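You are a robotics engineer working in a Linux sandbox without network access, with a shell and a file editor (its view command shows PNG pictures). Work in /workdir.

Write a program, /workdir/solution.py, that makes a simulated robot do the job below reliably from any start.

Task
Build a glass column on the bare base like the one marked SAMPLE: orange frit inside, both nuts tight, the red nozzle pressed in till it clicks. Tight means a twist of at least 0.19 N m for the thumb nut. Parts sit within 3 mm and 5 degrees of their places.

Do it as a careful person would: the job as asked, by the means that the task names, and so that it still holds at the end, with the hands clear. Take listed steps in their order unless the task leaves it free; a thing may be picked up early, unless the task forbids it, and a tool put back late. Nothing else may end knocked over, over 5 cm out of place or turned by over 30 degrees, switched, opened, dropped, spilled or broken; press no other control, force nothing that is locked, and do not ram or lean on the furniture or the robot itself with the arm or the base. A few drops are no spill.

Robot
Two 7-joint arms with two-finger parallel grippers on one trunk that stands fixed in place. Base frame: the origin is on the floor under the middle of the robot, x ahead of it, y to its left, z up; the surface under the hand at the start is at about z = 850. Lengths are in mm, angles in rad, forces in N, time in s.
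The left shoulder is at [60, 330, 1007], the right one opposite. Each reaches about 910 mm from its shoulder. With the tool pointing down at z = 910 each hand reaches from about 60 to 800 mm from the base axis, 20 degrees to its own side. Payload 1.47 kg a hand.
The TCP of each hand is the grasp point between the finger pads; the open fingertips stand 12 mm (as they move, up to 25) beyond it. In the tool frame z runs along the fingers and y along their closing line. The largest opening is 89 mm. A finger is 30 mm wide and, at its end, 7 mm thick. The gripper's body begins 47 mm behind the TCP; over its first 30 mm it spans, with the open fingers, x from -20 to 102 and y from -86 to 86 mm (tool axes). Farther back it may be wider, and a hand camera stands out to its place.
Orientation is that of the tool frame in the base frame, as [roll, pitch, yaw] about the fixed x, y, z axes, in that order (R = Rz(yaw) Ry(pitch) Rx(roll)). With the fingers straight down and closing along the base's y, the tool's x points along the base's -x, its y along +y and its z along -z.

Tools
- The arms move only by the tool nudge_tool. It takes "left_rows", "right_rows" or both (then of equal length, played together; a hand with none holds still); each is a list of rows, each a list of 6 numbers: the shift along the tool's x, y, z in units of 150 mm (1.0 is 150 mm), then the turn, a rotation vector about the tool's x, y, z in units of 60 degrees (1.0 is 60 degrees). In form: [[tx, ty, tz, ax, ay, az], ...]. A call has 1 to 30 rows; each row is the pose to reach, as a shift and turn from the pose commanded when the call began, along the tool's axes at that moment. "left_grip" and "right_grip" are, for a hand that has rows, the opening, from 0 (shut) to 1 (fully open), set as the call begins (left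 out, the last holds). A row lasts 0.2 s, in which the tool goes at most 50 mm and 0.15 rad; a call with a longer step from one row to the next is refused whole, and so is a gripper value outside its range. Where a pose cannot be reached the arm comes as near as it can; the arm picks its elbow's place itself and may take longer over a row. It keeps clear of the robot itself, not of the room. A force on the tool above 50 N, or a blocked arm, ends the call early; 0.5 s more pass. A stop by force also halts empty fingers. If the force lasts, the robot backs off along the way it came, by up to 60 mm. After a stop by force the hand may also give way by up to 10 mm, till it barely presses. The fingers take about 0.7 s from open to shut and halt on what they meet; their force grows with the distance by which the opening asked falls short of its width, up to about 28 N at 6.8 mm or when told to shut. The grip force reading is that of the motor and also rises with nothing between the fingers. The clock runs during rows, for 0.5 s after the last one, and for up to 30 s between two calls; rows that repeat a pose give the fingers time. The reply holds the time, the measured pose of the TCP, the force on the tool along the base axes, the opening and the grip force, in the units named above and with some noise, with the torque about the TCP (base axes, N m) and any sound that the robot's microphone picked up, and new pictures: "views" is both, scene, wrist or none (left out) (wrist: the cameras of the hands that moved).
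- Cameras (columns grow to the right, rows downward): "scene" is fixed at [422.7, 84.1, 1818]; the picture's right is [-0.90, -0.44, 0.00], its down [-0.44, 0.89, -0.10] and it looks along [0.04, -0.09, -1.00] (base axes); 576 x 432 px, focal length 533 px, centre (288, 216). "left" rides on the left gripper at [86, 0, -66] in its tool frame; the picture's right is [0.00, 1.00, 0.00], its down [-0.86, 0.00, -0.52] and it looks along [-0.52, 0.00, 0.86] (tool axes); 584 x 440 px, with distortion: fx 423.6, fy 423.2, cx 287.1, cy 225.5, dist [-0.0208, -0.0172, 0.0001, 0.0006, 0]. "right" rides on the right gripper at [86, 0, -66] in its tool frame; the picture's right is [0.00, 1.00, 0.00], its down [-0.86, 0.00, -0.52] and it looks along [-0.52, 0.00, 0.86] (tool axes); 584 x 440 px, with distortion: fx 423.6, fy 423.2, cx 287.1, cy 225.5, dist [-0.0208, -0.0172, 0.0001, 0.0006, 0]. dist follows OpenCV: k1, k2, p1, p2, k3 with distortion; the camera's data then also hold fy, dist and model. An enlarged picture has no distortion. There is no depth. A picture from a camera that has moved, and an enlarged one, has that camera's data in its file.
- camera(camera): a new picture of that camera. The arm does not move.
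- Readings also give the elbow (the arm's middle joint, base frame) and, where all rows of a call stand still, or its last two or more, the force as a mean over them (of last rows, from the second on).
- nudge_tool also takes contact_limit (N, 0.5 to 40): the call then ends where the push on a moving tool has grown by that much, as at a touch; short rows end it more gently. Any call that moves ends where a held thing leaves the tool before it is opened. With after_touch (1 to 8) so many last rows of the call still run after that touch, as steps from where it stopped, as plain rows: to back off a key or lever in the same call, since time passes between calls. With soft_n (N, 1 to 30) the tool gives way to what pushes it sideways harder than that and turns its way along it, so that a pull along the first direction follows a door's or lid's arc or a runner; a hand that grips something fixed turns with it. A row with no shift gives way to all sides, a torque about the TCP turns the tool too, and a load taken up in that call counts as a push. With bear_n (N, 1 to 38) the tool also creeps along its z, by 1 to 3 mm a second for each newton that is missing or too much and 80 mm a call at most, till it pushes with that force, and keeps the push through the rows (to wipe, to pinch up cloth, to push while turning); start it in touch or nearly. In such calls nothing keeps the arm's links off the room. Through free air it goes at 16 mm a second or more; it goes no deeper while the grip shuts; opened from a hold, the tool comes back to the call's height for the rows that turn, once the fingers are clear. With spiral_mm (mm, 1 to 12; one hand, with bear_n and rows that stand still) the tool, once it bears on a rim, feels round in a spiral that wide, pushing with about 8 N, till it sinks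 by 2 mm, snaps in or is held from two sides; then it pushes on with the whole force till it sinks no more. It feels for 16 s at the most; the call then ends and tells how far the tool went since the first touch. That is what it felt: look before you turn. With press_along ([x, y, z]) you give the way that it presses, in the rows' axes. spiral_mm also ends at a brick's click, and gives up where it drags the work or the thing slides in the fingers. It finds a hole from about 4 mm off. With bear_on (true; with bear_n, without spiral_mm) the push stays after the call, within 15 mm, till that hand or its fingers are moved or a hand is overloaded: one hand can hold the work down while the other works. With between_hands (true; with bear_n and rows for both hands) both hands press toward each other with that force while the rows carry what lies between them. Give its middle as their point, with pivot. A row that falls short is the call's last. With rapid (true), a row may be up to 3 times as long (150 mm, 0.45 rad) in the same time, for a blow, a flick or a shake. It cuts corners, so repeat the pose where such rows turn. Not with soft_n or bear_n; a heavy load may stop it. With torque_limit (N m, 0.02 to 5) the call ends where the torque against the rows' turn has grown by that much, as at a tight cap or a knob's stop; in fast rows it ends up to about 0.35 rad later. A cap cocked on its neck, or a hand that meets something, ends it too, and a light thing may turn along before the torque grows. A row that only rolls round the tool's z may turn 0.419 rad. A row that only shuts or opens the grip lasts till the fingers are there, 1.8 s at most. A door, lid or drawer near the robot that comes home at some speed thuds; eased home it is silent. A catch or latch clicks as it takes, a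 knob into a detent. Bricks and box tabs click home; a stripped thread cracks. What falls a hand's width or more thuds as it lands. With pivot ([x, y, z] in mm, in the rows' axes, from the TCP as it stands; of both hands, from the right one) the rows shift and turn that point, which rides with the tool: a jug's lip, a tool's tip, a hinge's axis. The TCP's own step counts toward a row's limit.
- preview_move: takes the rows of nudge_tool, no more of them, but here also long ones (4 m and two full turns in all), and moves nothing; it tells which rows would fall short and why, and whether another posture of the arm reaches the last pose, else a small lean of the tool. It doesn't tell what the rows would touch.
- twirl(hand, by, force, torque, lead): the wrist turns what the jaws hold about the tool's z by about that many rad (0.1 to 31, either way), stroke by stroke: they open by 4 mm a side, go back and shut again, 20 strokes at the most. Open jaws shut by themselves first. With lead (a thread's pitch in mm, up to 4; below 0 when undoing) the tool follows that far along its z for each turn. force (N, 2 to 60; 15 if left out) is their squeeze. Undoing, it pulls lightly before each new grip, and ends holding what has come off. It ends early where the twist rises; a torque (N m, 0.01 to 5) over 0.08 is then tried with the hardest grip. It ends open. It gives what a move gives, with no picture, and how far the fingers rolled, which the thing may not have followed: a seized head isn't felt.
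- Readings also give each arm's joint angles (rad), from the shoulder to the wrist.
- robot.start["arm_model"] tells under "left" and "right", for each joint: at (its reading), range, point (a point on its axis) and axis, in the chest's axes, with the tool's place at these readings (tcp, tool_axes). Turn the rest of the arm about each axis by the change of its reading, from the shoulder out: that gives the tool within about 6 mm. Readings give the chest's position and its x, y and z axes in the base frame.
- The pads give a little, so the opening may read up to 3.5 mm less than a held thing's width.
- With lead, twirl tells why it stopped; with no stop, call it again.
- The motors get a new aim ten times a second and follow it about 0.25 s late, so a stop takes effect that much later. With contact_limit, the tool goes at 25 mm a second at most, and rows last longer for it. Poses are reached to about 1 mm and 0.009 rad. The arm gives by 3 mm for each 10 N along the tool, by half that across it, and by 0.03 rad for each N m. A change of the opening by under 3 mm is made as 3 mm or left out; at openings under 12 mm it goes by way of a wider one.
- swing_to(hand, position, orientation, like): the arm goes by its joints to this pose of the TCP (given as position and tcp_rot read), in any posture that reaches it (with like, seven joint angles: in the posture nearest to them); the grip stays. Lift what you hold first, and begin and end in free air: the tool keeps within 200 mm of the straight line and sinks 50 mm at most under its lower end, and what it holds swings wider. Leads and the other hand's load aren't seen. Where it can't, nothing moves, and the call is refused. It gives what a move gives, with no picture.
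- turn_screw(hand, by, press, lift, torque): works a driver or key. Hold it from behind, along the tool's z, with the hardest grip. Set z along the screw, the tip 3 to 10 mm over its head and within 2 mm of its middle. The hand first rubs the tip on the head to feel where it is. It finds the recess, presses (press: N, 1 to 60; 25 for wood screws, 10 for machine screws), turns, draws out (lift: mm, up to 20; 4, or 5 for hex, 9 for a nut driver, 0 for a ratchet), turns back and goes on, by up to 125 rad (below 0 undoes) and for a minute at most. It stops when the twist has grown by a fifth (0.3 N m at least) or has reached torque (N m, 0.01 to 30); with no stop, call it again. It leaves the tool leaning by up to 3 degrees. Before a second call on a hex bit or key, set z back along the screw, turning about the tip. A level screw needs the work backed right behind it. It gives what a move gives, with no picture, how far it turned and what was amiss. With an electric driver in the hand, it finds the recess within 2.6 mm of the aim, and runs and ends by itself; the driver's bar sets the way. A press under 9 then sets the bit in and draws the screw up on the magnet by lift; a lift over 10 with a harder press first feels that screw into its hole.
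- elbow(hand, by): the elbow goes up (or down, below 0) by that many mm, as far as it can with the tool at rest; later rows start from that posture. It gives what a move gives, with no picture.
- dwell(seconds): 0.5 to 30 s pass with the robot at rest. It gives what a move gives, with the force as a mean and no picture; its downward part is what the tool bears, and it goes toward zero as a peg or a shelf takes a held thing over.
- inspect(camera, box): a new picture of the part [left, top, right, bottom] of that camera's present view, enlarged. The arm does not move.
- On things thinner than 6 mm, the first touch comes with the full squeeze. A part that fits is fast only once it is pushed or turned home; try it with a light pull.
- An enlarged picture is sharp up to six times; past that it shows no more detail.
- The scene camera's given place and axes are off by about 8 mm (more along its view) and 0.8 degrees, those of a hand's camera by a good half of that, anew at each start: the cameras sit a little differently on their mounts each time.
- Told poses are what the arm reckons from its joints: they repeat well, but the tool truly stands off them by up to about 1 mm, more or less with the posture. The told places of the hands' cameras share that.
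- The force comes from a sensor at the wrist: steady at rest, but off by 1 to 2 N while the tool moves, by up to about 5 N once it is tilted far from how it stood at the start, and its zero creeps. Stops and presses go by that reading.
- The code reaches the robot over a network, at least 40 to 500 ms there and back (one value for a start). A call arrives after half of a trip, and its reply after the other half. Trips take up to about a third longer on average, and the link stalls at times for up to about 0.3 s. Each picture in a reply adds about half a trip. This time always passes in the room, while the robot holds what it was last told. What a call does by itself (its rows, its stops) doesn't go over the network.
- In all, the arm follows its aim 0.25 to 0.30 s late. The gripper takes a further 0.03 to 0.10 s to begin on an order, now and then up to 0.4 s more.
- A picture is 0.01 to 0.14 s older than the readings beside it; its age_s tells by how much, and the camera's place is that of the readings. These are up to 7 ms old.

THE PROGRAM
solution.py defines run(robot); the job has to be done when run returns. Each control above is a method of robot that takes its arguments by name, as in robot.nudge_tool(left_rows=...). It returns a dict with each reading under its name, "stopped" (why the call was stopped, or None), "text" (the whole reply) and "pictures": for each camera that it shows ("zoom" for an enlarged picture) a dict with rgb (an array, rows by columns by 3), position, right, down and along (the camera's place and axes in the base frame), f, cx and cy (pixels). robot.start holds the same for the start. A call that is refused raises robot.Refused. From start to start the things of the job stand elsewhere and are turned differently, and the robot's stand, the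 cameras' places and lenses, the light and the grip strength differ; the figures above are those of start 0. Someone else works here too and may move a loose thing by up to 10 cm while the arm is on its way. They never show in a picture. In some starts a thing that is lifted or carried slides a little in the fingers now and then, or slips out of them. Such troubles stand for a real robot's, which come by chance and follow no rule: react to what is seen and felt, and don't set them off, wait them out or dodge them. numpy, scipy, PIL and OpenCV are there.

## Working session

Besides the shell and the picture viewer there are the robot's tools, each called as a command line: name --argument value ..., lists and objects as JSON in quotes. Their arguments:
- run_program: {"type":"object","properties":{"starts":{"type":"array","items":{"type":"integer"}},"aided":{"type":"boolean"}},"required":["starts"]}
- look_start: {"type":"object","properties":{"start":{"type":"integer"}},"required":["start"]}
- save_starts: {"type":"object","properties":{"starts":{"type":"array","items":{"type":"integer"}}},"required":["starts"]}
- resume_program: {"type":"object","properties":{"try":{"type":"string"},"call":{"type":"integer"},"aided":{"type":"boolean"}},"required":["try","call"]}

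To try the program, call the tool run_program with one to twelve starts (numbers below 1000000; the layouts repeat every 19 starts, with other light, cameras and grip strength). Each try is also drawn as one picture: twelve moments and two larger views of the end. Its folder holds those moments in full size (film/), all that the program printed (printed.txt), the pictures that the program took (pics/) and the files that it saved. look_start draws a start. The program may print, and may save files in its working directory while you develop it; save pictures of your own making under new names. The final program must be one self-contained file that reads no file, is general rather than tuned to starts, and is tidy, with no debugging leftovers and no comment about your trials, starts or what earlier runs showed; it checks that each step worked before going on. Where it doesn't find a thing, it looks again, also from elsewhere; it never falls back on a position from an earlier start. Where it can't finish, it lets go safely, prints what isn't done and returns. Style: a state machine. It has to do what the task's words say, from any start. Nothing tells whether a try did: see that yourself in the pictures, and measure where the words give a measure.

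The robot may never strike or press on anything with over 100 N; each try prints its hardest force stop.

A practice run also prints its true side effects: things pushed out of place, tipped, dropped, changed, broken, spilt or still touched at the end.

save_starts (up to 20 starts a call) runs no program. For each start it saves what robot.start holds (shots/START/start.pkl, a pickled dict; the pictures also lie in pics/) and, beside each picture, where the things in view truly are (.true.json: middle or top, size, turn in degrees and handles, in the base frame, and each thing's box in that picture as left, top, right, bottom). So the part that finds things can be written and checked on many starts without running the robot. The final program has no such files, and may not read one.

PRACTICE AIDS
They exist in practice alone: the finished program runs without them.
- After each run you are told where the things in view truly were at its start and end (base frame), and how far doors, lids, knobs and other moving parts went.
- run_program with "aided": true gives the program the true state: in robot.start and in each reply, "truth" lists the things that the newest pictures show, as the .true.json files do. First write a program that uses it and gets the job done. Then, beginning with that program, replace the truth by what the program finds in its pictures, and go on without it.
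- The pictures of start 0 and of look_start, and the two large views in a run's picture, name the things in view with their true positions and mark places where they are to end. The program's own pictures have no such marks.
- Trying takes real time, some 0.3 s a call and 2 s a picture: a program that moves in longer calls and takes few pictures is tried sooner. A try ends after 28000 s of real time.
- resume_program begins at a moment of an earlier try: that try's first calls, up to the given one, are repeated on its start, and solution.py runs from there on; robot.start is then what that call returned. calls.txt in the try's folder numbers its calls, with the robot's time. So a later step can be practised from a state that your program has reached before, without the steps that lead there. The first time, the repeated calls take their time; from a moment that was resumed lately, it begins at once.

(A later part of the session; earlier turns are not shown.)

```bash
cd /workdir; cat src/60_arm.py src/70_plan.py
```

```text
# ---------------------------------------------------------------------------
# The arms.
# ---------------------------------------------------------------------------

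FULL_OPENING = 88.9
HOVER = 35.0                            # the hand takes its last look at a part from this far off
GIVE = np.array([0.15, 0.15, 0.3])      # mm for each newton, along the tool's axes


class Setback(Exception):
    """A step did not go as it should."""


def hanging(position, azimuth):
    """The tool pointing down, with its camera on that side."""
    return pose(position, turn(azimuth * Z) @ turn(np.pi * X))


def overlooking(tool, place):
    """The tool set upright over a place, so that its camera sees it past the fingers."""
    return hanging(place + HOVER * Z, azimuth_of(tool[:3, 1]) + np.pi / 2)


def backed_off(tool, distance=HOVER):
    """The pose after the open fingers have slid off a part by the steepest way."""
    return shifted(tool, distance * unit(Z - tool[2, 1] * tool[:3, 1]))


def looking(target, distance, azimuth, elevation, roll=0.0):
    """The tool pose from which its camera looks at the target."""
    along = heading(azimuth) * np.cos(elevation) - Z * np.sin(elevation)
    right = turn(roll * along) @ heading(azimuth + np.pi / 2)
    camera = pose(target - distance * along, np.c_[right, np.cross(along, right), along])
    return camera @ inverse(MOUNT)


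class Reach:
    """The geometry of an arm, and the posture that suits each pose of its tool.

    Each joint turns the axis of the joint before it into that of the joint after it.
    """

    # The lengths of the upper arm, the forearm and the hand, each with its offset to the side.
    UPPER, FORE, HAND = (293.0, 52.5), (342.5, -77.5), (247.0, -76.0)
    TOO_AWKWARD = 100.0

    def __init__(self, model, chest):
        self.shoulder = np.add(chest, model["point"][0])
        self.senses = np.resize([model["axis"][0][2], 1], 7)    # one arm mirrors the other
        self.limits = np.array(model["range"]).T
        self.limits[:, 5] = -1.3, 2.6                           # beyond, the hand meets the forearm

    @staticmethod
    def limb(size, way, hinge):
        return size[0] * way + size[1] * np.cross(hinge, way)

    def place(self, posture):
        """The tool's pose, and the middles of the forearm's bulges."""
        axes = [Y, Z]
        for joint in posture * self.senses:
            axes.append(revolve(axes[-2], axes[-1], joint))
        upper_way, elbow_hinge, fore_way, wrist_hinge, way, side = axes[3:]
        elbow = self.shoulder + self.limb(self.UPPER, upper_way, elbow_hinge)
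        forearm = self.limb(self.FORE, fore_way, elbow_hinge)
        position = elbow + forearm + self.limb(self.HAND, way, wrist_hinge)
        bulges = np.array([(0.3, -75), (0.3, 75), (0.7, -35), (0.7, 35), (1, -20), (1, 20)])
        return (pose(position, np.c_[np.cross(way, side), -side, way]),
                elbow + bulges @ [forearm, elbow_hinge])

    def postures(self, tool):
        """The elbow-up postures for a pose, or for each of several, and how awkward they are."""
        side, way, position = -tool[..., None, :3, 1], tool[..., None, :3, 2], tool[..., None, :3, 3]
        wrist_hinge = revolve(side, way, np.arange(-165, 166, 6) * DEG)
        span = position - self.limb(self.HAND, way, wrist_hinge) - self.shoulder
        stretch, toward = length(span), unit(span)
        upper, fore = np.hypot(*self.UPPER), np.hypot(*self.FORE)
        rise, dip = (np.arccos(np.clip((stretch ** 2 + a ** 2 - b ** 2) / (2 * stretch * a), -1, 1))
                     + np.arctan(abs(size[1] / size[0]))
                     for a, b, size in ((upper, fore, self.UPPER), (fore, upper, self.FORE)))
        across = np.cross(wrist_hinge, toward)
        sine = dot(wrist_hinge, toward) / np.tan(dip) / np.maximum(length(across), 1e-6)
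        upward = np.sign(across[..., 2])
        over = revolve(upward[..., None] * unit(across), toward, upward * np.arcsin(np.clip(sine, -1, 1)))
        elbow_hinge = np.cross(over, toward)
        upper_way, fore_way = revolve(toward, elbow_hinge, -rise), revolve(toward, elbow_hinge, dip)
        shoulder_hinge = unit(np.cross(Z, upper_way))
        shoulder_hinge *= np.sign(dot(shoulder_hinge, elbow_hinge))[..., None]
        axes = (Y, Z, shoulder_hinge, upper_way, elbow_hinge, fore_way, wrist_hinge, way, side)
        joints = np.stack([angle_about(axis, a, b) for a, axis, b in zip(axes, axes[1:], axes[2:])], -1)
        room = np.minimum(joints - self.limits[0], self.limits[1] - joints)
        room[..., 3] = np.minimum(upper + fore + 6 - stretch, stretch - 230) / 100
        swivel = angle(elbow_hinge, np.cross(Z, toward))
        strain = (3 * (np.maximum(0.9 - room, 0) ** 2).sum(-1) + swivel ** 2
                  + joints[..., 2::2] ** 2 @ [0.5, 0.1, 0.1])
        from_other_arm = length(flat(span) + 2 * self.shoulder * Y)
        faults = np.maximum([abs(sine) - 0.95, 0.15 - room.min(-1), swivel - 0.8,
                             1 - from_other_arm / 230], 0).sum(0)
        return joints * self.senses, strain + self.TOO_AWKWARD * (np.sign(faults) + faults)

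    def posture(self, tool):
        postures, strains = self.postures(tool)
        return postures[strains.argmin()]

    def strain(self, tool):
        """How awkward a pose is, or each of several; infinite if it is out of reach."""
        lean, least = angle(tool[..., :3, 2], -Z), self.postures(tool)[1].min(-1)
        return np.where((lean < 100 * DEG) & (least < self.TOO_AWKWARD), least + 1.5 * lean, np.inf)

    def eased(self, tool):
        """The pose, leaning away from the shoulder as far as it must to be in reach."""
        axis = unit(np.cross(tool[:3, 2], tool[:3, 3] - self.shoulder))
        leaning = (nudged(tool, np.r_[0, 0, 0, lean * DEG * axis]) for lean in range(45))
        return next((tool for tool in leaning if self.strain(tool) < np.inf), tool)


class Link:
    """The robot, with its latest readings and the sounds that it has heard."""

    def __init__(self, robot):
        self.robot, self.reply, self.heard = robot, robot.start, ""

    def call(self, control, **arguments):
        try:
            self.reply = getattr(self.robot, control)(**arguments)
        except self.robot.Refused as refusal:
            raise Setback(f"the robot refused a call: {refusal}") from refusal
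        self.heard += str(self.reply.get("heard", ""))


class Arm:
    def __init__(self, link, side, bench):
        self.link, self.side, self.bench = link, side, bench
        self.reach = Reach(link.reply["arm_model"][side], link.reply["chest position"])
        self.sign = np.sign(self.reach.shoulder[1])
        self.camera = Camera()
        self.offset = np.zeros(3)   # from the told TCP to where the camera's told place puts it
        self.load = None

    def read(self, name):
        return np.array(self.link.reply[f"{self.side}_{name}"], float)

    @property
    def pose(self):
        rotation = Rotation.from_euler("xyz", self.read("tcp_rot")).as_matrix()
        return pose(self.read("position") + self.offset, rotation)

    @property
    def posture(self):
        return self.read("joint angles")

    @property
    def opening(self):
        return float(self.read("grip_width"))

    @property
    def force(self):
        return self.read("ft_force")

    def bulk(self, tool, opening, load=None):
        """Points on the outside of the hand, its load and the forearm."""
        bulges = self.reach.place(self.reach.posture(tool))[1]
        points = [apply(tool, hand(round(opening)).skin), *bulges[:, None] + BULGE.corners]
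        if load:
            points.append(apply(tool @ load.pose, load.kind.solid.skin))
        return np.vstack(points)

    def raised(self, tool, opening, load):
        """The pose straight above at which the hand and its load are clear of everything."""
        return shifted(tool, max(self.bench.skyline.lift(self.bulk(tool, opening, load)), 0) * Z)

    def nudge(self, steps, **options):
        """Play poses given in the present tool frame. Tells whether a limit asked for ended it."""
        rows = [np.r_[step[:3, 3] / 150, turn_vector(step[:3, :3]) / (60 * DEG)].tolist()
                for step in steps]
        self.link.call("nudge_tool", **{f"{self.side}_rows": rows}, **options)
        return bool(self.link.reply["stopped"])

    def follow(self, corners, step, **options):
        """Go from pose to pose in straight lines. Tells whether the hand was stopped."""
        poses = [self.pose]
        for corner in corners:
            start, whole = poses[-1], step_between(poses[-1], corner)
            count = int(max(length(whole[:3]) / step, length(whole[3:]) / 0.14)) + 1
            poses += [nudged(start, share * whole) for share in np.arange(1, count + 1) / count]
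        stopped = any(self.nudge(inverse(self.pose) @ poses[first:first + 30], **options)
                      for first in range(1, len(poses), 30))
        miss = step_between(self.pose, poses[-1])
        if not stopped and (length(miss[:3]) > 10 or length(miss[3:]) > 0.1):
            raise Setback(f"the {self.side} hand fell short of a pose")
        return stopped

    def move(self, *corners, step=40, **options):
        if self.follow(corners, step, **options):
            raise Setback(f"the {self.side} hand was {self.link.reply['stopped']}")

    def creep(self, target):
        """Move slowly where room is tight; nothing should be touched."""
        self.move(target, step=10, contact_limit=5)

    def feel(self, target, force=3.0):
        """Move toward a pose in short steps. Tells whether something was touched."""
        step = max(length(target[:3, 3] - self.pose[:3, 3]) / 29, 1.5)
        return self.follow([target], step, contact_limit=force)

    def shift(self, by):
        self.nudge([pose(by @ self.pose[:3, :3])] * 2)

    def settle(self, target):
        """Aim again till the hand stands well over the pose. Small steps tend to overshoot."""
        for _ in range(4):
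            miss = step_between(self.pose, target)
            if length(miss[:2]) < 0.4 and abs(miss[2]) < 1.5 and length(miss[3:]) < 0.01:
                break
            self.creep(nudged(self.pose, miss * (0.6 if length(miss[:3]) < 2 else 1)))

    def free_way(self, tool, opening):
        """Points that the hand passes on its way to and from a pose."""
        return np.vstack([self.bulk(shifted(tool, 1.5 * Z), opening), self.bulk(backed_off(tool), opening)])

    def rise(self):
        """Go straight up into free air."""
        above = self.raised(self.pose, self.opening, self.load)
        if above[2, 3] > self.pose[2, 3] + 3:
            self.move(self.reach.eased(above), step=12)

    def way_to(self, posture):
        """The poses that the joints pass on their way to a posture, but high enough to be free."""
        way = np.array([self.reach.place(between)[0] for between in np.linspace(self.posture, posture, 9)])
        heights = way[:, 2, 3]
        lifts = [self.bench.skyline.lift(self.bulk(tool, self.opening, self.load)) for tool in way]
        sag = np.linspace(heights[0], heights[-1], len(way)) - heights
        way[:, 2, 3] = np.maximum(heights, max(heights + lifts) + max(sag))
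        return list(map(self.reach.eased, way))

    def swing(self, posture):
        first, *_, last = self.way_to(posture)
        if first[2, 3] > self.pose[2, 3] + 6:
            self.move(first, step=24)
        self.link.call("swing_to", hand=self.side, position=last[:3, 3].tolist(), like=posture.tolist(),
                       orientation=Rotation.from_matrix(last[:3, :3]).as_euler("xyz").tolist())
        if self.link.reply["stopped"]:
            raise Setback(f"the {self.side} hand was {self.link.reply['stopped']}")

    def travel(self, target):
        """Go over everything on the bench to a pose, or to free air above it.

        Swinging by the joints keeps the elbow up. A load is carried slowly ahead of each swing.
        """
        self.rise()
        start, end = self.posture, self.reach.posture(self.reach.eased(target))
        legs = int(max(abs(end - start) / [0.7, 0.7, 1, 1, 1, 1, 1.6 if self.load else 6])) + 1
        for posture in np.linspace(start, end, legs + 1)[1:]:
            if self.load:
                self.move(*self.way_to(posture)[::2], step=24)
            self.swing(posture)

    def park(self):
        place = hanging(self.reach.shoulder + [160, 220 * self.sign, 145], 0)
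        if length(flat(place[:3, 3] - self.pose[:3, 3])) > 20:
            self.travel(place)

    def grip(self, opening):
        """Closing fingers overshoot, so they are given time to come to rest."""
        self.nudge([np.eye(4)] * (4 if opening < self.opening else 1),
                   **{f"{self.side}_grip": float(np.clip(opening / FULL_OPENING, 0, 1))})

    def bear(self, force, **options):
        """Push straight down."""
        self.nudge([np.eye(4)] * 4, bear_n=force, press_along=(-self.pose[2, :3]).tolist(), **options)

    def relax(self, idle_force):
        """Give way to what pushes on the hand, so that it doesn't jump when the fingers open."""
        axes = self.pose[:3, :3]
        push = (self.force - idle_force) @ axes
        if length(push) > 2:
            self.shift(axes @ (GIVE * push))

    def look(self):
        self.nudge([np.eye(4)], views="wrist")
        view = View(self.link.reply["pictures"][self.side], self.camera)
        tool = view.told @ inverse(MOUNT)
        self.offset = tool[:3, 3] - self.read("position")
        view.covers = fingers(round(self.opening)).hulls(tool)
        if self.load:
            view.covers += self.load.kind.solid.hulls(tool @ self.load.pose)
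        return view


# ---------------------------------------------------------------------------
# Choosing a hand, a grip and a place to take a part to.
# ---------------------------------------------------------------------------

@dataclasses.dataclass
class Transfer:
    arm: Arm
    load: Load
    source: np.ndarray      # the part's pose where it is taken
    goal: np.ndarray        # the part's pose where it is to rest
    direct: bool            # onto the column, rather than to a better place on the bench


@functools.lru_cache(maxsize=None)
def grips(kind):
    """Ways to hold the kind, each with its cost, the cheapest first."""
    tip, ways = tip_reach(kind.width), []

    def add(cost, position, rotation, width=kind.width):
        ways.append((cost, Load(kind, pose(position, rotation), width=width)))

    for degrees in range(-175, 181, 5):
        pitch = degrees * DEG
        rotation = turn(-pitch * Y) @ turn(np.pi * X)
        up = rotation[:, 2]
        cost = 3 * abs(pitch) + 2 * (pitch != 0) + (pitch < 0)
        if degrees in (0, 20, -20, 35, -35, 50, -50, 60, 75, 90):
            low_corner = np.array([-15 * np.sign(pitch), 0, tip])
            pinch = np.array([-10 * np.sign(pitch), 0, tip - 5])
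            for rank, level in enumerate(kind.tip_levels):
                add(cost + rank, pinch + ((low_corner - pinch) @ up - level) * up, rotation)
        for aside, depth in lattice((0, -10, 10), (5, 2)):
            add(cost + 13 - depth, (aside, 0, tip - depth) - (kind.tip_levels[0] + 5) * up, rotation)
    if not kind.round:      # a block that lies on its side is taken by its thickness
        slab = kind.solid.pieces[0]
        for roll, pitch, end in lattice((-90, 90), (0, -25, 25, -45, 45), (-29, 29)):
            rotation = turn(pitch * DEG * Y) @ turn(roll * DEG * X)
            pinched = slab.middle + (end, -3 * np.sign(roll), 0)
            add(20 + abs(pitch) / 10, tip * Z - rotation @ pinched, rotation, 2 * slab.half[2])
    return sorted(ways, key=lambda way: way[0])


def variants(kind, place):
    """The poses that leave a thing of that kind looking the same."""
    if not kind.round:
        return [place, place @ turning(np.pi * Z)]
    place = place @ turning(azimuth_of(place[2, :3]) * Z) if abs(place[2, 2]) < 0.99 else place
    return [place @ turning(flip * Y) @ turning(spin * DEG * Z)
            for flip in (0, np.pi)[:1 + kind.reversible] for spin in range(0, 360, 15)]


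class Planner:
    """Weighs transfers of one part against the bench as it is now."""

    def __init__(self, bench, arms, part, fitting):
        self.bench, self.arms, self.part, self.fitting = bench, arms, part, fitting
        self.kind = part.kind
        self.relief = bench.relief(without=[part])
        self.surroundings = bench.relief(without=[part, bench.host(fitting)])

    def roomy_opening(self, arm, load, tool):
        """The widest opening round the part that leaves the fingers room."""
        def gap(extra):
            return self.relief.gaps(arm.bulk(tool, load.width + extra))[0]

        enough = min(gap(0) - 0.3, 1)
        return load.width + next((extra for extra in (14, 10, 7) if gap(extra + 4) > enough), 4)

    def wariness(self, tool):
        """What it costs to go about it in a way that has failed before."""
        misses = [step_between(mishap, tool) for mishap in self.bench.mishaps]
        return sum(4 * np.exp(-(length(miss[:2]) / 60) ** 2 - (length(miss[3:]) / 0.3) ** 2)
                   for miss in misses)

    def rod_room(self, points):
        x, y, z = apply(inverse(self.bench.base.pose), points).T
        return np.hypot(abs(x) - ROD_X, y)[z < ROD_TOP + 1].min(initial=50) - 3

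    def pick_cost(self, arm, load, tool):
        return (arm.reach.strain(backed_off(tool)) / 10 + self.wariness(tool)
                + self.relief.crowding(arm.free_way(tool, load.width + 5)))

    def set_down_cost(self, arm, load, tool):
        return self.pick_cost(arm, load, shifted(tool, 4 * Z) if arm.load else tool)

    def insert_cost(self, arm, load, tool):
        low = shifted(tool, (self.fitting.slide if arm.load else self.fitting.release) * Z)
        shut, opened = (arm.bulk(low, load.width + extra) for extra in (0, 6))
        if load.width != self.kind.width or self.relief.gaps(shut)[0] < 0:
            return np.inf
        return (arm.reach.strain(arm.raised(tool, load.width, load)) + self.wariness(tool)
                + 0.7 * max(4 - self.rod_room(opened), 0) + self.surroundings.crowding(opened))

    def cheapest(self, arm, load, places, cost):
        """The least cost of holding the part so at one of the places, and that place."""
        tools = np.array(places) @ inverse(load.pose)
        lowest = tools[:, 2, 3] + (tools[:, 2, :3] @ hand(round(load.width)).corners.T).min(1)
        above = lowest > self.bench.level - (6 if arm.load else 1.5)
        tools, places = tools[above], np.array(places)[above]
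        strains = arm.reach.strain(tools) + 3 * abs(tools[:, 2, 1])
        least, best = np.inf, None
        for index in np.argsort(strains):
            total = strains[index] + (cost(arm, load, tools[index]) if strains[index] < least else 0)
            if total < least:
                least, best = total, places[index]
        return least, best

    def best(self, sources, goals, direct):
        """The cheapest transfer from one of the sources, or else from the hand, to one of the goals."""
        holds = ([(cost, load, arm) for cost, load in grips(self.kind) for arm in self.arms]
                 if sources else [(0, arm.load, arm) for arm in self.arms if arm.load])
        least, best = np.inf, None
        for cost, load, arm in holds:
            if cost >= least:
                break
            picking, source = self.cheapest(arm, load, sources, self.pick_cost) if sources else (0, None)
            if cost + picking < least:
                putting, goal = self.cheapest(arm, load, goals,
                                              self.insert_cost if direct else self.set_down_cost)
                if cost + picking + putting < least:
                    least, best = cost + picking + putting, Transfer(arm, load, source, goal, direct)
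        return best

    def free_spots(self):
        """The roomiest places on the bench that both hands reach."""
        level = self.bench.level
        room = cv2.distanceTransform(np.uint8(self.relief.heights[..., 1] < level + 1), cv2.DIST_L2, 5)
        spots = lattice(self.bench.near_edge + np.arange(60, 300, 15), np.arange(-240, 241, 15), [level])
        farthest = np.max([length(flat(spots - arm.reach.shoulder)) for arm in self.arms], axis=0)
        room = room[tuple(Relief.GRID.cells(spots).astype(int).T)]
        worth = (np.minimum(room, 70) - 0.5 * np.maximum(farthest - 620, 0)
                 - 1000 * (room < self.kind.solid.radius + 3))
        return spots[np.argsort(-worth)[:3]]

    def resting_places(self, tilt):
        """Poses on the free spots, tilted by that rotation vector or by its opposite."""
        height = -apply(turning(tilt), self.kind.solid.corners)[:, 2].min()
        return [pose(spot + height * Z, turn(yaw * DEG * Z) @ turn(side * tilt))
                for spot in self.free_spots for yaw in range(0, 360, 30) for side in (-1, 1)]

    def to_column(self, sources):
        return self.best(sources, variants(self.kind, self.bench.seat(self.fitting)), True)

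    def to_bench(self, sources):
        """Stand the part up, or lean it so that it falls that way; else lay it half way there."""
        tilts = [] if self.kind is NOZZLE else [0 * X] if self.kind.round else [0 * X, 50 * DEG * X]
        transfers = (self.best(sources, self.resting_places(tilt), False)
                     for tilt in tilts + [90 * DEG * Y])
        return next(filter(None, transfers), None)

    def choose(self, regrip=False):
        held = any(arm.load for arm in self.arms)
        sources = [] if held else variants(self.kind, self.part.pose)
        return (regrip and self.to_bench(sources)) or self.to_column(sources) or self.to_bench(sources)
```

```bash
cd /workdir; cat src/35_find.py src/45_near.py; cat dev/hooks.py dev/build.py
```

```text
# ---------------------------------------------------------------------------
# Finding things in pictures taken from several sides.
# ---------------------------------------------------------------------------

class Grid:
    """Square cells over all that the hands can reach; x runs down the rows, y along them."""

    LOW, SIZE = np.array([100.0, -650.0]), np.array([900, 1300])

    def __init__(self, step):
        self.step = step
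        self.shape = tuple(int(n) for n in self.SIZE / step)
        self.first = self.LOW + step / 2

    def cells(self, points):
        return (points[..., :2] - self.first) / self.step

    def point(self, cell, level):
        return np.r_[self.first + self.step * np.asarray(cell), level]

    def gather(self, views, images, levels):
        """For each level and cell, the sum over the views of what the images show there."""
        total = np.zeros((len(levels), *self.shape), np.float32)
        rows, columns = np.ogrid[:self.shape[0], :self.shape[1]]
        for view, image in zip(views, images):
            image = np.float32(image & view.clear)
            for layer, level in zip(total, levels):
                warp = view.lens @ inverse(view.pose)[:3] @ [
                    [0, self.step, self.first[0]], [self.step, 0, self.first[1]],
                    [0, 0, level], [0, 0, 1]]
                ahead = warp[2, 0] * columns > -warp[2, 1] * rows - warp[2, 2]
                layer += ahead * cv2.warpPerspective(image, warp, self.shape[::-1],
                                                     flags=cv2.INTER_LINEAR | cv2.WARP_INVERSE_MAP)
        return total


def views_of(kind, middle, views, most=6):
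    """The nearest views that show the whole of a thing at that place."""
    radius = 15 if kind is TUBE else 0.8 * kind.solid.radius
    outline = middle + radius * np.array([0 * X, X, -X, Y, -Y])
    shares = [view.shows(view.project(outline)).mean() for view in views]
    least = 1 if shares.count(1) >= 3 else 0.5
    return sorted([view for view, share in zip(views, shares) if share >= least],
                  key=lambda view: view.pixel_mm(middle))[:most]


def colour_spots(kind, views, bench_level):
    """Places where the views agree on a patch of the kind's colour and size, the best first."""
    grid, glass = Grid(2.5), kind is TUBE
    levels = bench_level + (np.arange(6, 84, 9) if glass else np.arange(3, 48, 4))
    masks = [view.mask(kind.colour) for view in views]
    voters = [mask | view.mask("bench") if glass else view.clear
              for view, mask in zip(views, masks)]
    votes = grid.gather(views, masks, levels) / (grid.gather(views, voters, levels) + 1)
    size = (5 if glass else 0.35 * kind.solid.radius) / grid.step
    plan = votes.mean(0) if glass else (votes ** 2).max(0)
    contrast = blur(plan, size) - blur(plan, 2.5 * size)
    peaks = np.argwhere((contrast == ndimage.maximum_filter(contrast, int(3 * size) + 2))
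                        & (contrast > 0.05))
    spots, reach = [], int(2.5 * size)
    for i, j in sorted(peaks, key=lambda peak: -contrast[tuple(peak)]):
        column = votes[:, max(i - reach, 0):i + reach + 1, max(j - reach, 0):j + reach + 1]
        level = np.average(levels, weights=(column ** 3).sum((1, 2)) ** 3 + 1e-9)
        spots.append(grid.point((i, j), level))
    halves = [] if kind.round else itertools.combinations(spots[:4], 2)     # a block may be half hidden
    return [(a + b) / 2 for a, b in halves if length(a - b) < 1.5 * kind.solid.radius] + spots


def colour_patch(kind, middle, view):
    """The pixels of the kind's colour round a place, and which of them are not cut off."""
    radius = (kind.solid.radius + 8) / view.pixel_mm(middle)
    centre = view.project(middle)
    corner = np.maximum(centre - radius, 0).astype(int)
    window = tuple(slice(low, low + int(2 * radius) + 2) for low in corner[::-1])
    mask = ndimage.binary_opening(view.mask(kind.colour)[window])
    labels = ndimage.label(mask)[0][mask]
    pixels = np.argwhere(mask)[:, ::-1] + corner
    apart = length(pixels - centre)
    near = np.bincount(labels[apart < 0.6 * radius], minlength=labels.max(initial=0) + 1)
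    keep = (near[labels] > max(0.2 * near.max(), 15)) & (apart < radius)
    whole = (apart < radius - 1.5) & ndimage.binary_erosion(view.clear[window], iterations=2)[mask]
    return pixels[keep], whole[keep]


def outline_planes(kind, middle, view):
    """Planes of sight that graze the kind's colour patch, with their weights."""
    ways = np.array([heading(a)[:2] for a in np.arange(20) * np.pi / 10])
    pixels, whole = colour_patch(kind, middle, view)
    if not len(pixels):
        return np.zeros((len(ways), 3)), np.zeros(len(ways))
    outmost = np.argmax(pixels @ ways.T, axis=0)
    return (view.planes(pixels[outmost] + 0.3 * ways, ways) @ view.pose[:3, :3].T,
            1.0 * whole[outmost])


def attitudes(kind):
    """Rotations that sample the ways in which the kind may lie."""
    if kind.round:
        return [turn(yaw * DEG * Z) @ turn(tilt * DEG * Y)
                for tilt in range(0, 91 if kind.reversible else 181, 45)
                for yaw in range(0, 360 if tilt % 180 else 1, 45)]
    leans = [roll * DEG * X for roll in range(0, 360, 45)] + [side * 90 * DEG * Y for side in (-1, 1)]
    return [turn(yaw * DEG * Z) @ turn(lean) for lean in leans for yaw in range(0, 180, 45)]


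def squaring(place):
    """The least turn that sets one of the pose's axes plumb."""
    axis = place[:3, np.argmax(abs(place[2, :3]))]
    return swing(axis * np.sign(axis[2]), Z)


def outline_fits(kind, middle, views):
    """Poses at which the kind's outline matches its colour patches, with their mean miss in mm."""
    planes, weights = zip(*[outline_planes(kind, middle, view) for view in views])
    offsets = np.concatenate([p @ view.pose[:3, 3] for p, view in zip(planes, views)])
    planes, weights = np.vstack(planes), np.concatenate(weights)
    fits = []
    for rotation in attitudes(kind) if weights.mean() > 0.3 else ():
        place = pose(middle, rotation)
        firmness = leeway(10, 10, 0.002 if length(squaring(place)) < DEG else 0.15, 0.3)
        for slack in np.geomspace(10, 1.5, 9):
            corners = apply(place, kind.solid.corners)
            touching = corners[np.argmax(corners @ planes.T, axis=0)]
            miss = (touching * planes).sum(1) - offsets
            trust = weights / (1 + (miss / slack) ** 2) ** 2 / len(views)
            slope = np.c_[planes, np.cross(touching - place[:3, 3], planes)]
            place = nudged(place, -np.linalg.solve(slope.T * trust @ slope + firmness,
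                                                   slope.T @ (trust * miss)))
        fits.append((place, np.average(np.minimum(abs(miss), 4), weights=weights)))
    distinct = []
    for place, miss in sorted(fits, key=lambda fit: fit[1]):
        if miss < 3.3 and not any(alike(kind, place, other) for other, _ in distinct):
            distinct.append((place, miss))
    return distinct


def alike(kind, a, b):
    """Whether two poses put the kind in about the same attitude."""
    along = a[:3, 2] @ b[:3, 2]
    return ((abs(along) if kind.reversible else along) > np.cos(8 * DEG)
            and (kind.round or abs(a[:3, 0] @ b[:3, 0]) > np.cos(8 * DEG)))


def refit(kind, guess, views, span=2.5, rise=1.5):
    """The thing near a guessed pose; one that stands nearly square is taken to stand square."""
    place, score = fit_edges(kind.solid, guess, views, leeway(5, rise, 0.1, 0.1), span)
    if length(squaring(place)) < (8 if kind.round else 4) * DEG:
        square = nudged(place, np.r_[0, 0, 0, squaring(place)])
        place, score = fit_edges(kind.solid, square, views, leeway(5, rise, 1e-4, 0.1), 1.0)
    return Thing(kind, place, score)


def recognise(kind, middle, views, hover):
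    """The thing that best explains the views of a place.

    hover(kind, pose) tells how far a thing would be from resting on anything.
    """
    views = views_of(kind, middle, views)
    best = Thing(kind, pose(middle))
    if len(views) < 2:
        return best
    fits = outline_fits(kind, middle, views)
    if kind.round:
        fits.append((pose(middle), 0.0 if kind is TUBE else 1.0))
    else:                       # shaded sides make a block look tilted
        fits += [(nudged(place, np.r_[0, 0, 0, squaring(place)]), miss) for place, miss in fits[:3]]
    shifts = lattice(*[np.arange(-6, 6.1, 1.5)] * 2, [0])
    guesses = []
    for place, miss in fits:
        if abs(hover(kind, place)) > 2:
            place = shifted(place, -hover(kind, place) * Z)
        place, score = scan_edges(kind.solid, place, views, shifts)
        guesses.append((score - 0.04 * miss, miss, place))
    for _, miss, guess in sorted(guesses, key=lambda guess: -guess[0])[:4]:
        thing = refit(kind, guess, views)
        thing.score -= (0.04 * miss + 0.01 * thing.tilt + 0.05 * length(squaring(thing.pose))
                        + 0.04 * max(abs(hover(kind, thing.pose)) - 2.5, 0))
        best = max(best, thing, key=lambda thing: thing.score)
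    return best


def find_slabs(kind, views, bench_level):
    """Plates of that kind lying on the bench, told by their rims: the rest may be covered."""
    grid, half = Grid(2.5), kind.solid.pieces[0].half
    top = [bench_level + 1.5 * half[2]]
    votes = (grid.gather(views, [view.mask(kind.colour) for view in views], top)[0]
             / (grid.gather(views, [view.clear for view in views], top)[0] + 0.5))
    offsets = grid.step * lattice(*[np.arange(-55, 56)] * 2, [0])
    rotations, scores = [turn(yaw * DEG * Z) for yaw in range(0, 180, 3)], []
    for rotation in rotations:
        depth = (half - abs(offsets @ rotation))[:, :2].min(1).reshape(111, 111)
        rim, beyond = abs(depth - 5) < 5, abs(depth + 6) < 5
        scores.append(cv2.filter2D(votes, -1, rim / rim.sum() - beyond / beyond.sum()))
    best, turned = np.max(scores, axis=0), np.argmax(scores, axis=0)
    slabs = []
    for cell in np.argwhere((best == ndimage.maximum_filter(best, 45)) & (best > 0.25)):
        guess = pose(grid.point(cell, bench_level + half[2]), rotations[turned[tuple(cell)]])
        slabs.append(refit(kind, guess, views_of(kind, guess[:3, 3], views), 4))
    return slabs


# ---------------------------------------------------------------------------
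# Looking from close by at things whose places are roughly known.
# ---------------------------------------------------------------------------

def track(solid, guess, views, may_turn):
    """Roughly where a thing is now that may have been pushed a little over the bench."""
    shifts = lattice(*[np.arange(-7, 7.1)] * 2, [0])
    yaws = (0, -3, 3, -6, 6, -9, 9) if may_turn else (0,)
    scans = [scan_edges(solid, nudged(guess, np.r_[0, 0, 0, yaw * DEG * Z]), views, shifts)
             for yaw in yaws]
    return max(scans, key=lambda scan: scan[1])[0]


def fit_in_hand(load, view):
    """A held thing's pose in the tool frame. It can only slide and turn between the pads.

    One picture hardly tells its distance, so a slide is taken to be as nearly plumb as may be.
    """
    tool, solid, views = view.told @ inverse(MOUNT), load.kind.solid, [view.uncovered()]
    held, closing, axes = tool @ load.pose, tool[:3, 1], np.kron(np.eye(2), tool[:3, :3])
    firmness = axes @ np.diag(1 / np.array([1.0, 0.3, 1.0, 0.003, 0.03, 0.003]) ** 2) @ axes.T
    pinch = apply(inverse(load.pose), np.clip(load.middle, -10, (10, 0, tip_reach(load.width) - 5)))

    def ray(place):
        return unit(place[:3, 3] - view.pose[:3, 3])

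    def fit(guess):
        depth = np.r_[ray(guess), 0, 0, 0]
        return fit_edges(solid, guess, views, firmness + 20 * np.outer(depth, depth), 1.5)

    def slide(place):
        return apply(place, pinch) - apply(held, pinch)

    def likelihood(place, score):
        return (score - 0.04 * length(flat(slide(place)))
                - 0.3 * abs(slide(place) @ ray(held)) / solid.radius)

    slides = lattice(np.arange(-14, 14.1, 0.5), (-5, 0, 5)) @ [np.cross(ray(held), closing), ray(held)]
    scans = sorted((scan_edges(solid, nudged(held, np.r_[0, 0, 0, pitch * DEG * closing]), views, slides)
                    for pitch in range(-24, 25, 6)), key=lambda scan: -scan[1])
    place, score = fit(held)
    sideways = ray(place) * (10, 10, 1)
    kept = shifted(place, -ray(place) * (slide(place) @ sideways) / (ray(place) @ sideways)), score
    seen, _ = max([kept] + [fit(guess) for guess, _ in scans[:3]], key=lambda fit: fit[1])
    slid = max((fit(shifted(seen, depth * ray(seen))) for depth in range(-10, 11)),
               key=lambda fit: likelihood(*fit))
    place, score = slid if likelihood(*slid) > likelihood(*kept) + 0.03 else kept
    return dataclasses.replace(load, pose=inverse(tool) @ place, score=score)


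def fit_on_host(fitting, host, views):
    """The part at its seat, or wherever it has stuck on the way down to it."""
    kind = fitting.kind
    seat = host @ pose(fitting.seat)
    heights = lattice([0], [0], np.arange(-6 if kind is NUT else 0, fitting.entry + 1))
    guesses = [scan_edges(kind.solid, seat, views, heights)]
    if kind is RING:        # it can hang askew on the top of the spigot
        perches = [seat @ turning(azimuth * DEG * Z) @ pose((tilt / 10, 0, 11), turn(tilt * DEG * Y))
                   for azimuth, tilt in lattice(range(0, 360, 15), range(13, 60, 9))]
        scans = [scan_edges(kind.solid, perch, views, lattice(*[(-1, 0, 1)] * 3)) for perch in perches]
        guesses += sorted(scans, key=lambda scan: -scan[1])[:3]
    seated = refit(kind, seat, views, 1.5)
    stuck = max((refit(kind, guess, views, 1.5) for guess, _ in guesses), key=lambda thing: thing.score)
    return stuck if stuck.score > seated.score + 0.03 else seated


# ===== DEV HOOKS =====
import pickle as _pk, time as _time, traceback as _tb
np.set_printoptions(precision=1, suppress=True, linewidth=200)
_NAMES={'column base':BASE,'outlet block':OUTLET,'seal ring':RING,'column tube':TUBE,'frit':FRIT,'inlet block':INLET,'thumb nut':NUT,'inlet nozzle':NOZZLE,'column parts board':BOARD}
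_CAP=1700
class _Dev:
    n=0; replies=[]; truth=None; clock=0; snaps={}; lines=[]; job=None; echo=False
def _log(*a):
    s=f'{_Dev.n:3d} {_Dev.clock:5.0f} '+' '.join(map(str,a)); _Dev.lines.append(s)
    if _Dev.echo: _print(s)
_print=print
def print(*a):
    _log('!!',*a)
    if not _Dev.echo and not str(a[0]).split(':')[0].isupper(): _print(f'[{_Dev.n}]',str(a[0])[-200:] if 'CAP' not in str(a[0]) else 'CAP')
class _Rec:
    def __init__(s,r): s.r=r; s.start=r.start; s.Refused=r.Refused; s.keep(r.start,'start',{})
    def keep(s,rep,name,kw):
        d={k:v for k,v in rep.items() if k!='pictures'}; d['pictures']={c:{k:v for k,v in p.items() if k!='rgb'} for c,p in (rep.get('pictures') or {}).items()}
        _Dev.replies.append((_Dev.n,name,kw,d)); _Dev.clock=rep.get('clock',_Dev.clock)
        if rep.get('pictures'): _Dev.truth=rep.get('truth')
    def __getattr__(s,name):
        def f(**kw):
            _Dev.n+=1
            if _Dev.clock>_CAP: raise RuntimeError('CAP')
            rep=getattr(s.r,name)(**kw); s.keep(rep,name,kw)
            h=kw.get('hand') or ('left' if 'left_rows' in kw else 'right')
            o={k:(round(v,2) if isinstance(v,float) else v) for k,v in kw.items() if not k.endswith('_rows') and k not in('press_along','hand','position','orientation','like')}
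            ex={a[-22:]:b for a,b in rep.items() if not a.startswith(('left_','right_','chest','clock','text','pictures','truth','stopped','right joints','left joints','taken','hardest','stops','force stops'))}
            if h+'_position' in rep: _log('   .',name[:5],h[0],len(kw.get(h+'_rows',[])),o or '','p',rep[h+'_position'],'F',rep[h+'_ft_force'],'Mz',rep[h+'_wrist_torque'][2],'w',rep[h+'_grip_width'],rep[h+'_grasp_force'],(rep['stopped'] or '').split(';')[0][10:],ex or '')
            return rep
        return f
def _err(kind,mid):
    c=[np.array(t['centre'],float)-(70*Z if kind is BASE else 0) for t in _Dev.truth or [] if _NAMES.get(t['name']) is kind]
    if not c: return ''
    i=int(np.argmin([length(x-mid) for x in c])); t=[t for t in _Dev.truth if _NAMES.get(t['name']) is kind][i]
    return f"err {mid-c[i]} ttilt {t.get('tilt')}"
def _wrap(cls,name,after):
    f=getattr(cls,name)
    def g(self,*a,**k):
        r=f(self,*a,**k); after(self,r,*a); return r
    setattr(cls,name,g)
def _th(t): return f'{t.kind.name} {t.middle} tilt {t.tilt/DEG:.1f} s {t.score:.2f}'
_wrap(Bench,'sight_base',lambda b,r,v:_log(' base',len(v),_th(b.base),f'yaw {azimuth_of(b.base.pose[:3,0])/DEG:.1f}',_err(BASE,b.base.middle)))
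_wrap(Bench,'map_clutter',lambda b,r,v:_log(' stock level',round(b.level,1),'edge',b.near_edge,'|',' | '.join(_th(t) for t in [b.base,b.sample,b.board]+b.loose)))
_wrap(Bench,'sight_part',lambda b,r,t,v:_log(' part',_th(t),f'raw {edge_support(t.kind.solid,t.pose,v[-1:]):.2f}',_err(t.kind,t.middle)))
_fih=fit_in_hand
def fit_in_hand(load,view,*a):
    r=_fih(load,view,*a); d=step_between(load.pose,r.pose); _log(' hand',r.kind.name,r.middle,'moved',d[:3],f'pitch {d[4]/DEG:.1f} s {r.score:.2f}',_err(r.kind,apply(view.told@inverse(MOUNT),r.middle))); return r
_foc=fit_on_host
def fit_on_host(f,base,views):
    r=_foc(f,base,views); _log(' check',_th(r),'off',apply(inverse(base),r.middle)-f.seat,_err(r.kind,r.middle)); return r
class _P(_pk.Pickler):
    def persistent_id(s,o):
        if isinstance(o,Kind): return 'K'+o.name
        if isinstance(o,Fitting): return 'F%d'%(*FITTINGS,RING_ON_OUTLET).index(o)
        if isinstance(o,Link): return 'L'
        if isinstance(o,(Relief,Planner,View)): return 'N'
        if isinstance(o,type) and globals().get(o.__name__) is o: return 'C'+o.__name__
class _U(_pk.Unpickler):
    def persistent_load(s,i): return {'K':lambda:[k for k in _NAMES.values() if k.name==i[1:]][0],'F':lambda:(*FITTINGS,RING_ON_OUTLET)[int(i[1:])],'L':lambda:s.link,'N':lambda:None,'C':lambda:globals()[i[1:]]}[i[0]]()
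def _snap(j,state):
    import io,zlib; b=io.BytesIO(); _P(b).dump((state.name,j.__dict__)); _Dev.snaps.setdefault(_Dev.n,zlib.compress(b.getvalue(),1))
def _restore(robot,blob):
    import io,zlib; j=ColumnBuilder.__new__(ColumnBuilder); u=_U(io.BytesIO(zlib.decompress(blob))); u.link=Link(robot); name,d=u.load(); j.placed=False; j.fitting=FITTINGS[0]; j.insertions=0; j.__dict__.update(d)
    j.bench.skyline=j.bench.relief(); j.bench.__dict__.setdefault('mishaps',[]); j.bench.__dict__.setdefault('ring_on_outlet',False)
    for a in j.arms:
        if not hasattr(a.reach,'senses'): a.reach=Reach(_S0['arm_model'][a.side],_S0['chest position'])
    if j.part and len(j.bench.fitted)<8: j.planner=Planner(j.bench,j.arms,j.part,j.fitting)
    return j,State[name]
_step=ColumnBuilder.step
def _stepper(j,state):
    _snap(j,state); _log(state.name,len(j.bench.fitted)); r=_step(j,state)
    if state is State.PLAN and r in(State.PICK,State.INSERT,State.SET_DOWN):
        t=j.transfer; u=t.load.pose[:3,2]; _log(' plan',t.arm.side,t.load.kind.name,'direct' if t.direct else f'relay {t.goal[:3,3]} {t.goal[2,2]:.0f}',f'pitch {np.arctan2(u[0],-u[2])/DEG:.0f}',t.load.middle)
    return r
ColumnBuilder.step=_stepper
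_RESUME=None
_MODES={}
def _scatter(j):
    rng=np.random.default_rng(int(j.bench.base.middle[0]))
    for part in list(j.bench.loose):
        try:
            j.part=part; P=j.planner=Planner(j.bench,j.arms,part,j.fitting); S=variants(part.kind,part.pose); j.transfer=P.best(S,S,False)
            if not j.transfer: continue
            j.pick(); a=j.arm; spot=P.free_spots[0]+rng.uniform(-25,25,3)*(X+Y)
            T=pose(spot+a.pose[:3,3]-apply(a.pose,a.load.middle),a.pose[:3,:3])
            for _ in range(99):
                G=nudged(T,np.r_[0,0,150,rng.uniform(20,60)*DEG*heading(rng.uniform(0,7))])
                if a.reach.strain(shifted(G,60*Z))<9: break
            a.travel(G); way=heading(rng.uniform(0,7))@a.pose[:3,:3]; part.pose=a.pose@a.load.pose; a.load=None
            a.nudge([pose(k*20*way) for k in (1,2,3)],**{a.side+'_grip':1.0}); _log(' dropped',part.kind.name,part.middle); part.pose=pose(flat(part.middle)+860*Z); part.score=1
        except Setback as e: print('scatter',e); j.arm.load=None; j.arm.rise()
def _ringtest(j,state):
    rng=np.random.default_rng(int(j.link.reply['left_position'][0]*10)); os_=ColumnBuilder.over_seat; D=np.zeros(2)
    def over(self,h):
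        T=os_(self,h); return shifted(T,D[0]*unit(np.cross(T[:3,1],Z))+D[1]*T[:3,1])
    ColumnBuilder.over_seat=over
    state=j.step(state)
    for k in range(99):
        sq=(3.4,4.3,5.5)[k%3]; object.__setattr__(RING,'squeeze',sq)
        if k%3==0: D0=rng.choice([-1.5,1.5])*(k>0),rng.choice([-.5,0,.5])*(k>0)
        j.attempts=0; j.bench.mishaps=[]; D[:]=D0; out=[]
        while not j.bench.ring_on_outlet:
            if state is State.DONE: return
            was=state; state=j.step(state)
            if was is State.PICK: out.append(f'w{j.arm.opening}')
            if was is State.CHECK:
                D[:]=0; t={x['name']:x for x in _Dev.truth}.get('seal ring',{}); out.append(f"z{t.get('centre',[0]*3)[2]:.0f}/{t.get('tilt')}")
            if was in (State.PRESS,State.SEARCH,State.SET_DOWN): out.append(was.name)
        _print(_Dev.n,sq,np.array(D0),*out)
        j.bench.ring_on_outlet=False; j.part.score=1; j.part.pose=j.bench.seat(j.fitting)
        while True:
            if state is State.DONE: return
            j.insertions=2; was=state; state=j.step(state)
            if was is State.SET_DOWN and state is State.PLAN: break
def run(robot):
    t0=_time.time(); _Dev.n=_RESUME[0] if _RESUME else 0; _Dev.replies=[]; _Dev.snaps={}; _Dev.lines=[]
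    robot=_Rec(robot)
    try:
        j,state=_restore(robot,_RESUME[1]) if _RESUME else (ColumnBuilder(robot),State.SURVEY); _Dev.job=j
        if _MODES.get(tuple(robot.start['left_position']))=='scatter': j.step(state); _scatter(j); state=State.SEARCH
        if _MODES.get(tuple(robot.start['left_position']))=='ring': _ringtest(j,state); state=State.DONE
        while state is not State.DONE: state=j.step(state)
    except Exception: print(_tb.format_exc()[-900:])
    finally:
        if not _Dev.echo:
            _pk.dump((_Dev.replies,_Dev.snaps),open('rec.pkl','wb')); open('log.txt','w').write('\n'.join(_Dev.lines)+'\n')
            _print('real',round(_time.time()-t0),'cpu',round(_time.process_time()))
"""build.py [final | RUN CALL | mode=n,n ... cap=N]"""
import glob,sys,pickle
s=''.join(open(f).read() for f in sorted(glob.glob('/workdir/src/*.py')))
A=[a for a in sys.argv[1:] if '=' not in a]
if A!=['final']:
    s+=open('/workdir/dev/hooks.py').read()
    if A:
        sn=pickle.load(open(f'/workdir/runs/{A[0]}/rec.pkl','rb'))[1]; s+=f'_RESUME=({A[1]},{sn[int(A[1])]!r})\n'
    for k,v in (a.split('=') for a in sys.argv[1:] if '=' in a):
        if k=='cap': s+=f'_CAP={v}\n'
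        else:
            for n in v.split(','): s+=f"_MODES[{tuple(pickle.load(open(f'/workdir/shots/{n}/start.pkl','rb'))['left_position'])}]={k!r}\n"
open('/workdir/solution.py','w').write(s); compile(s,'s','exec')
```

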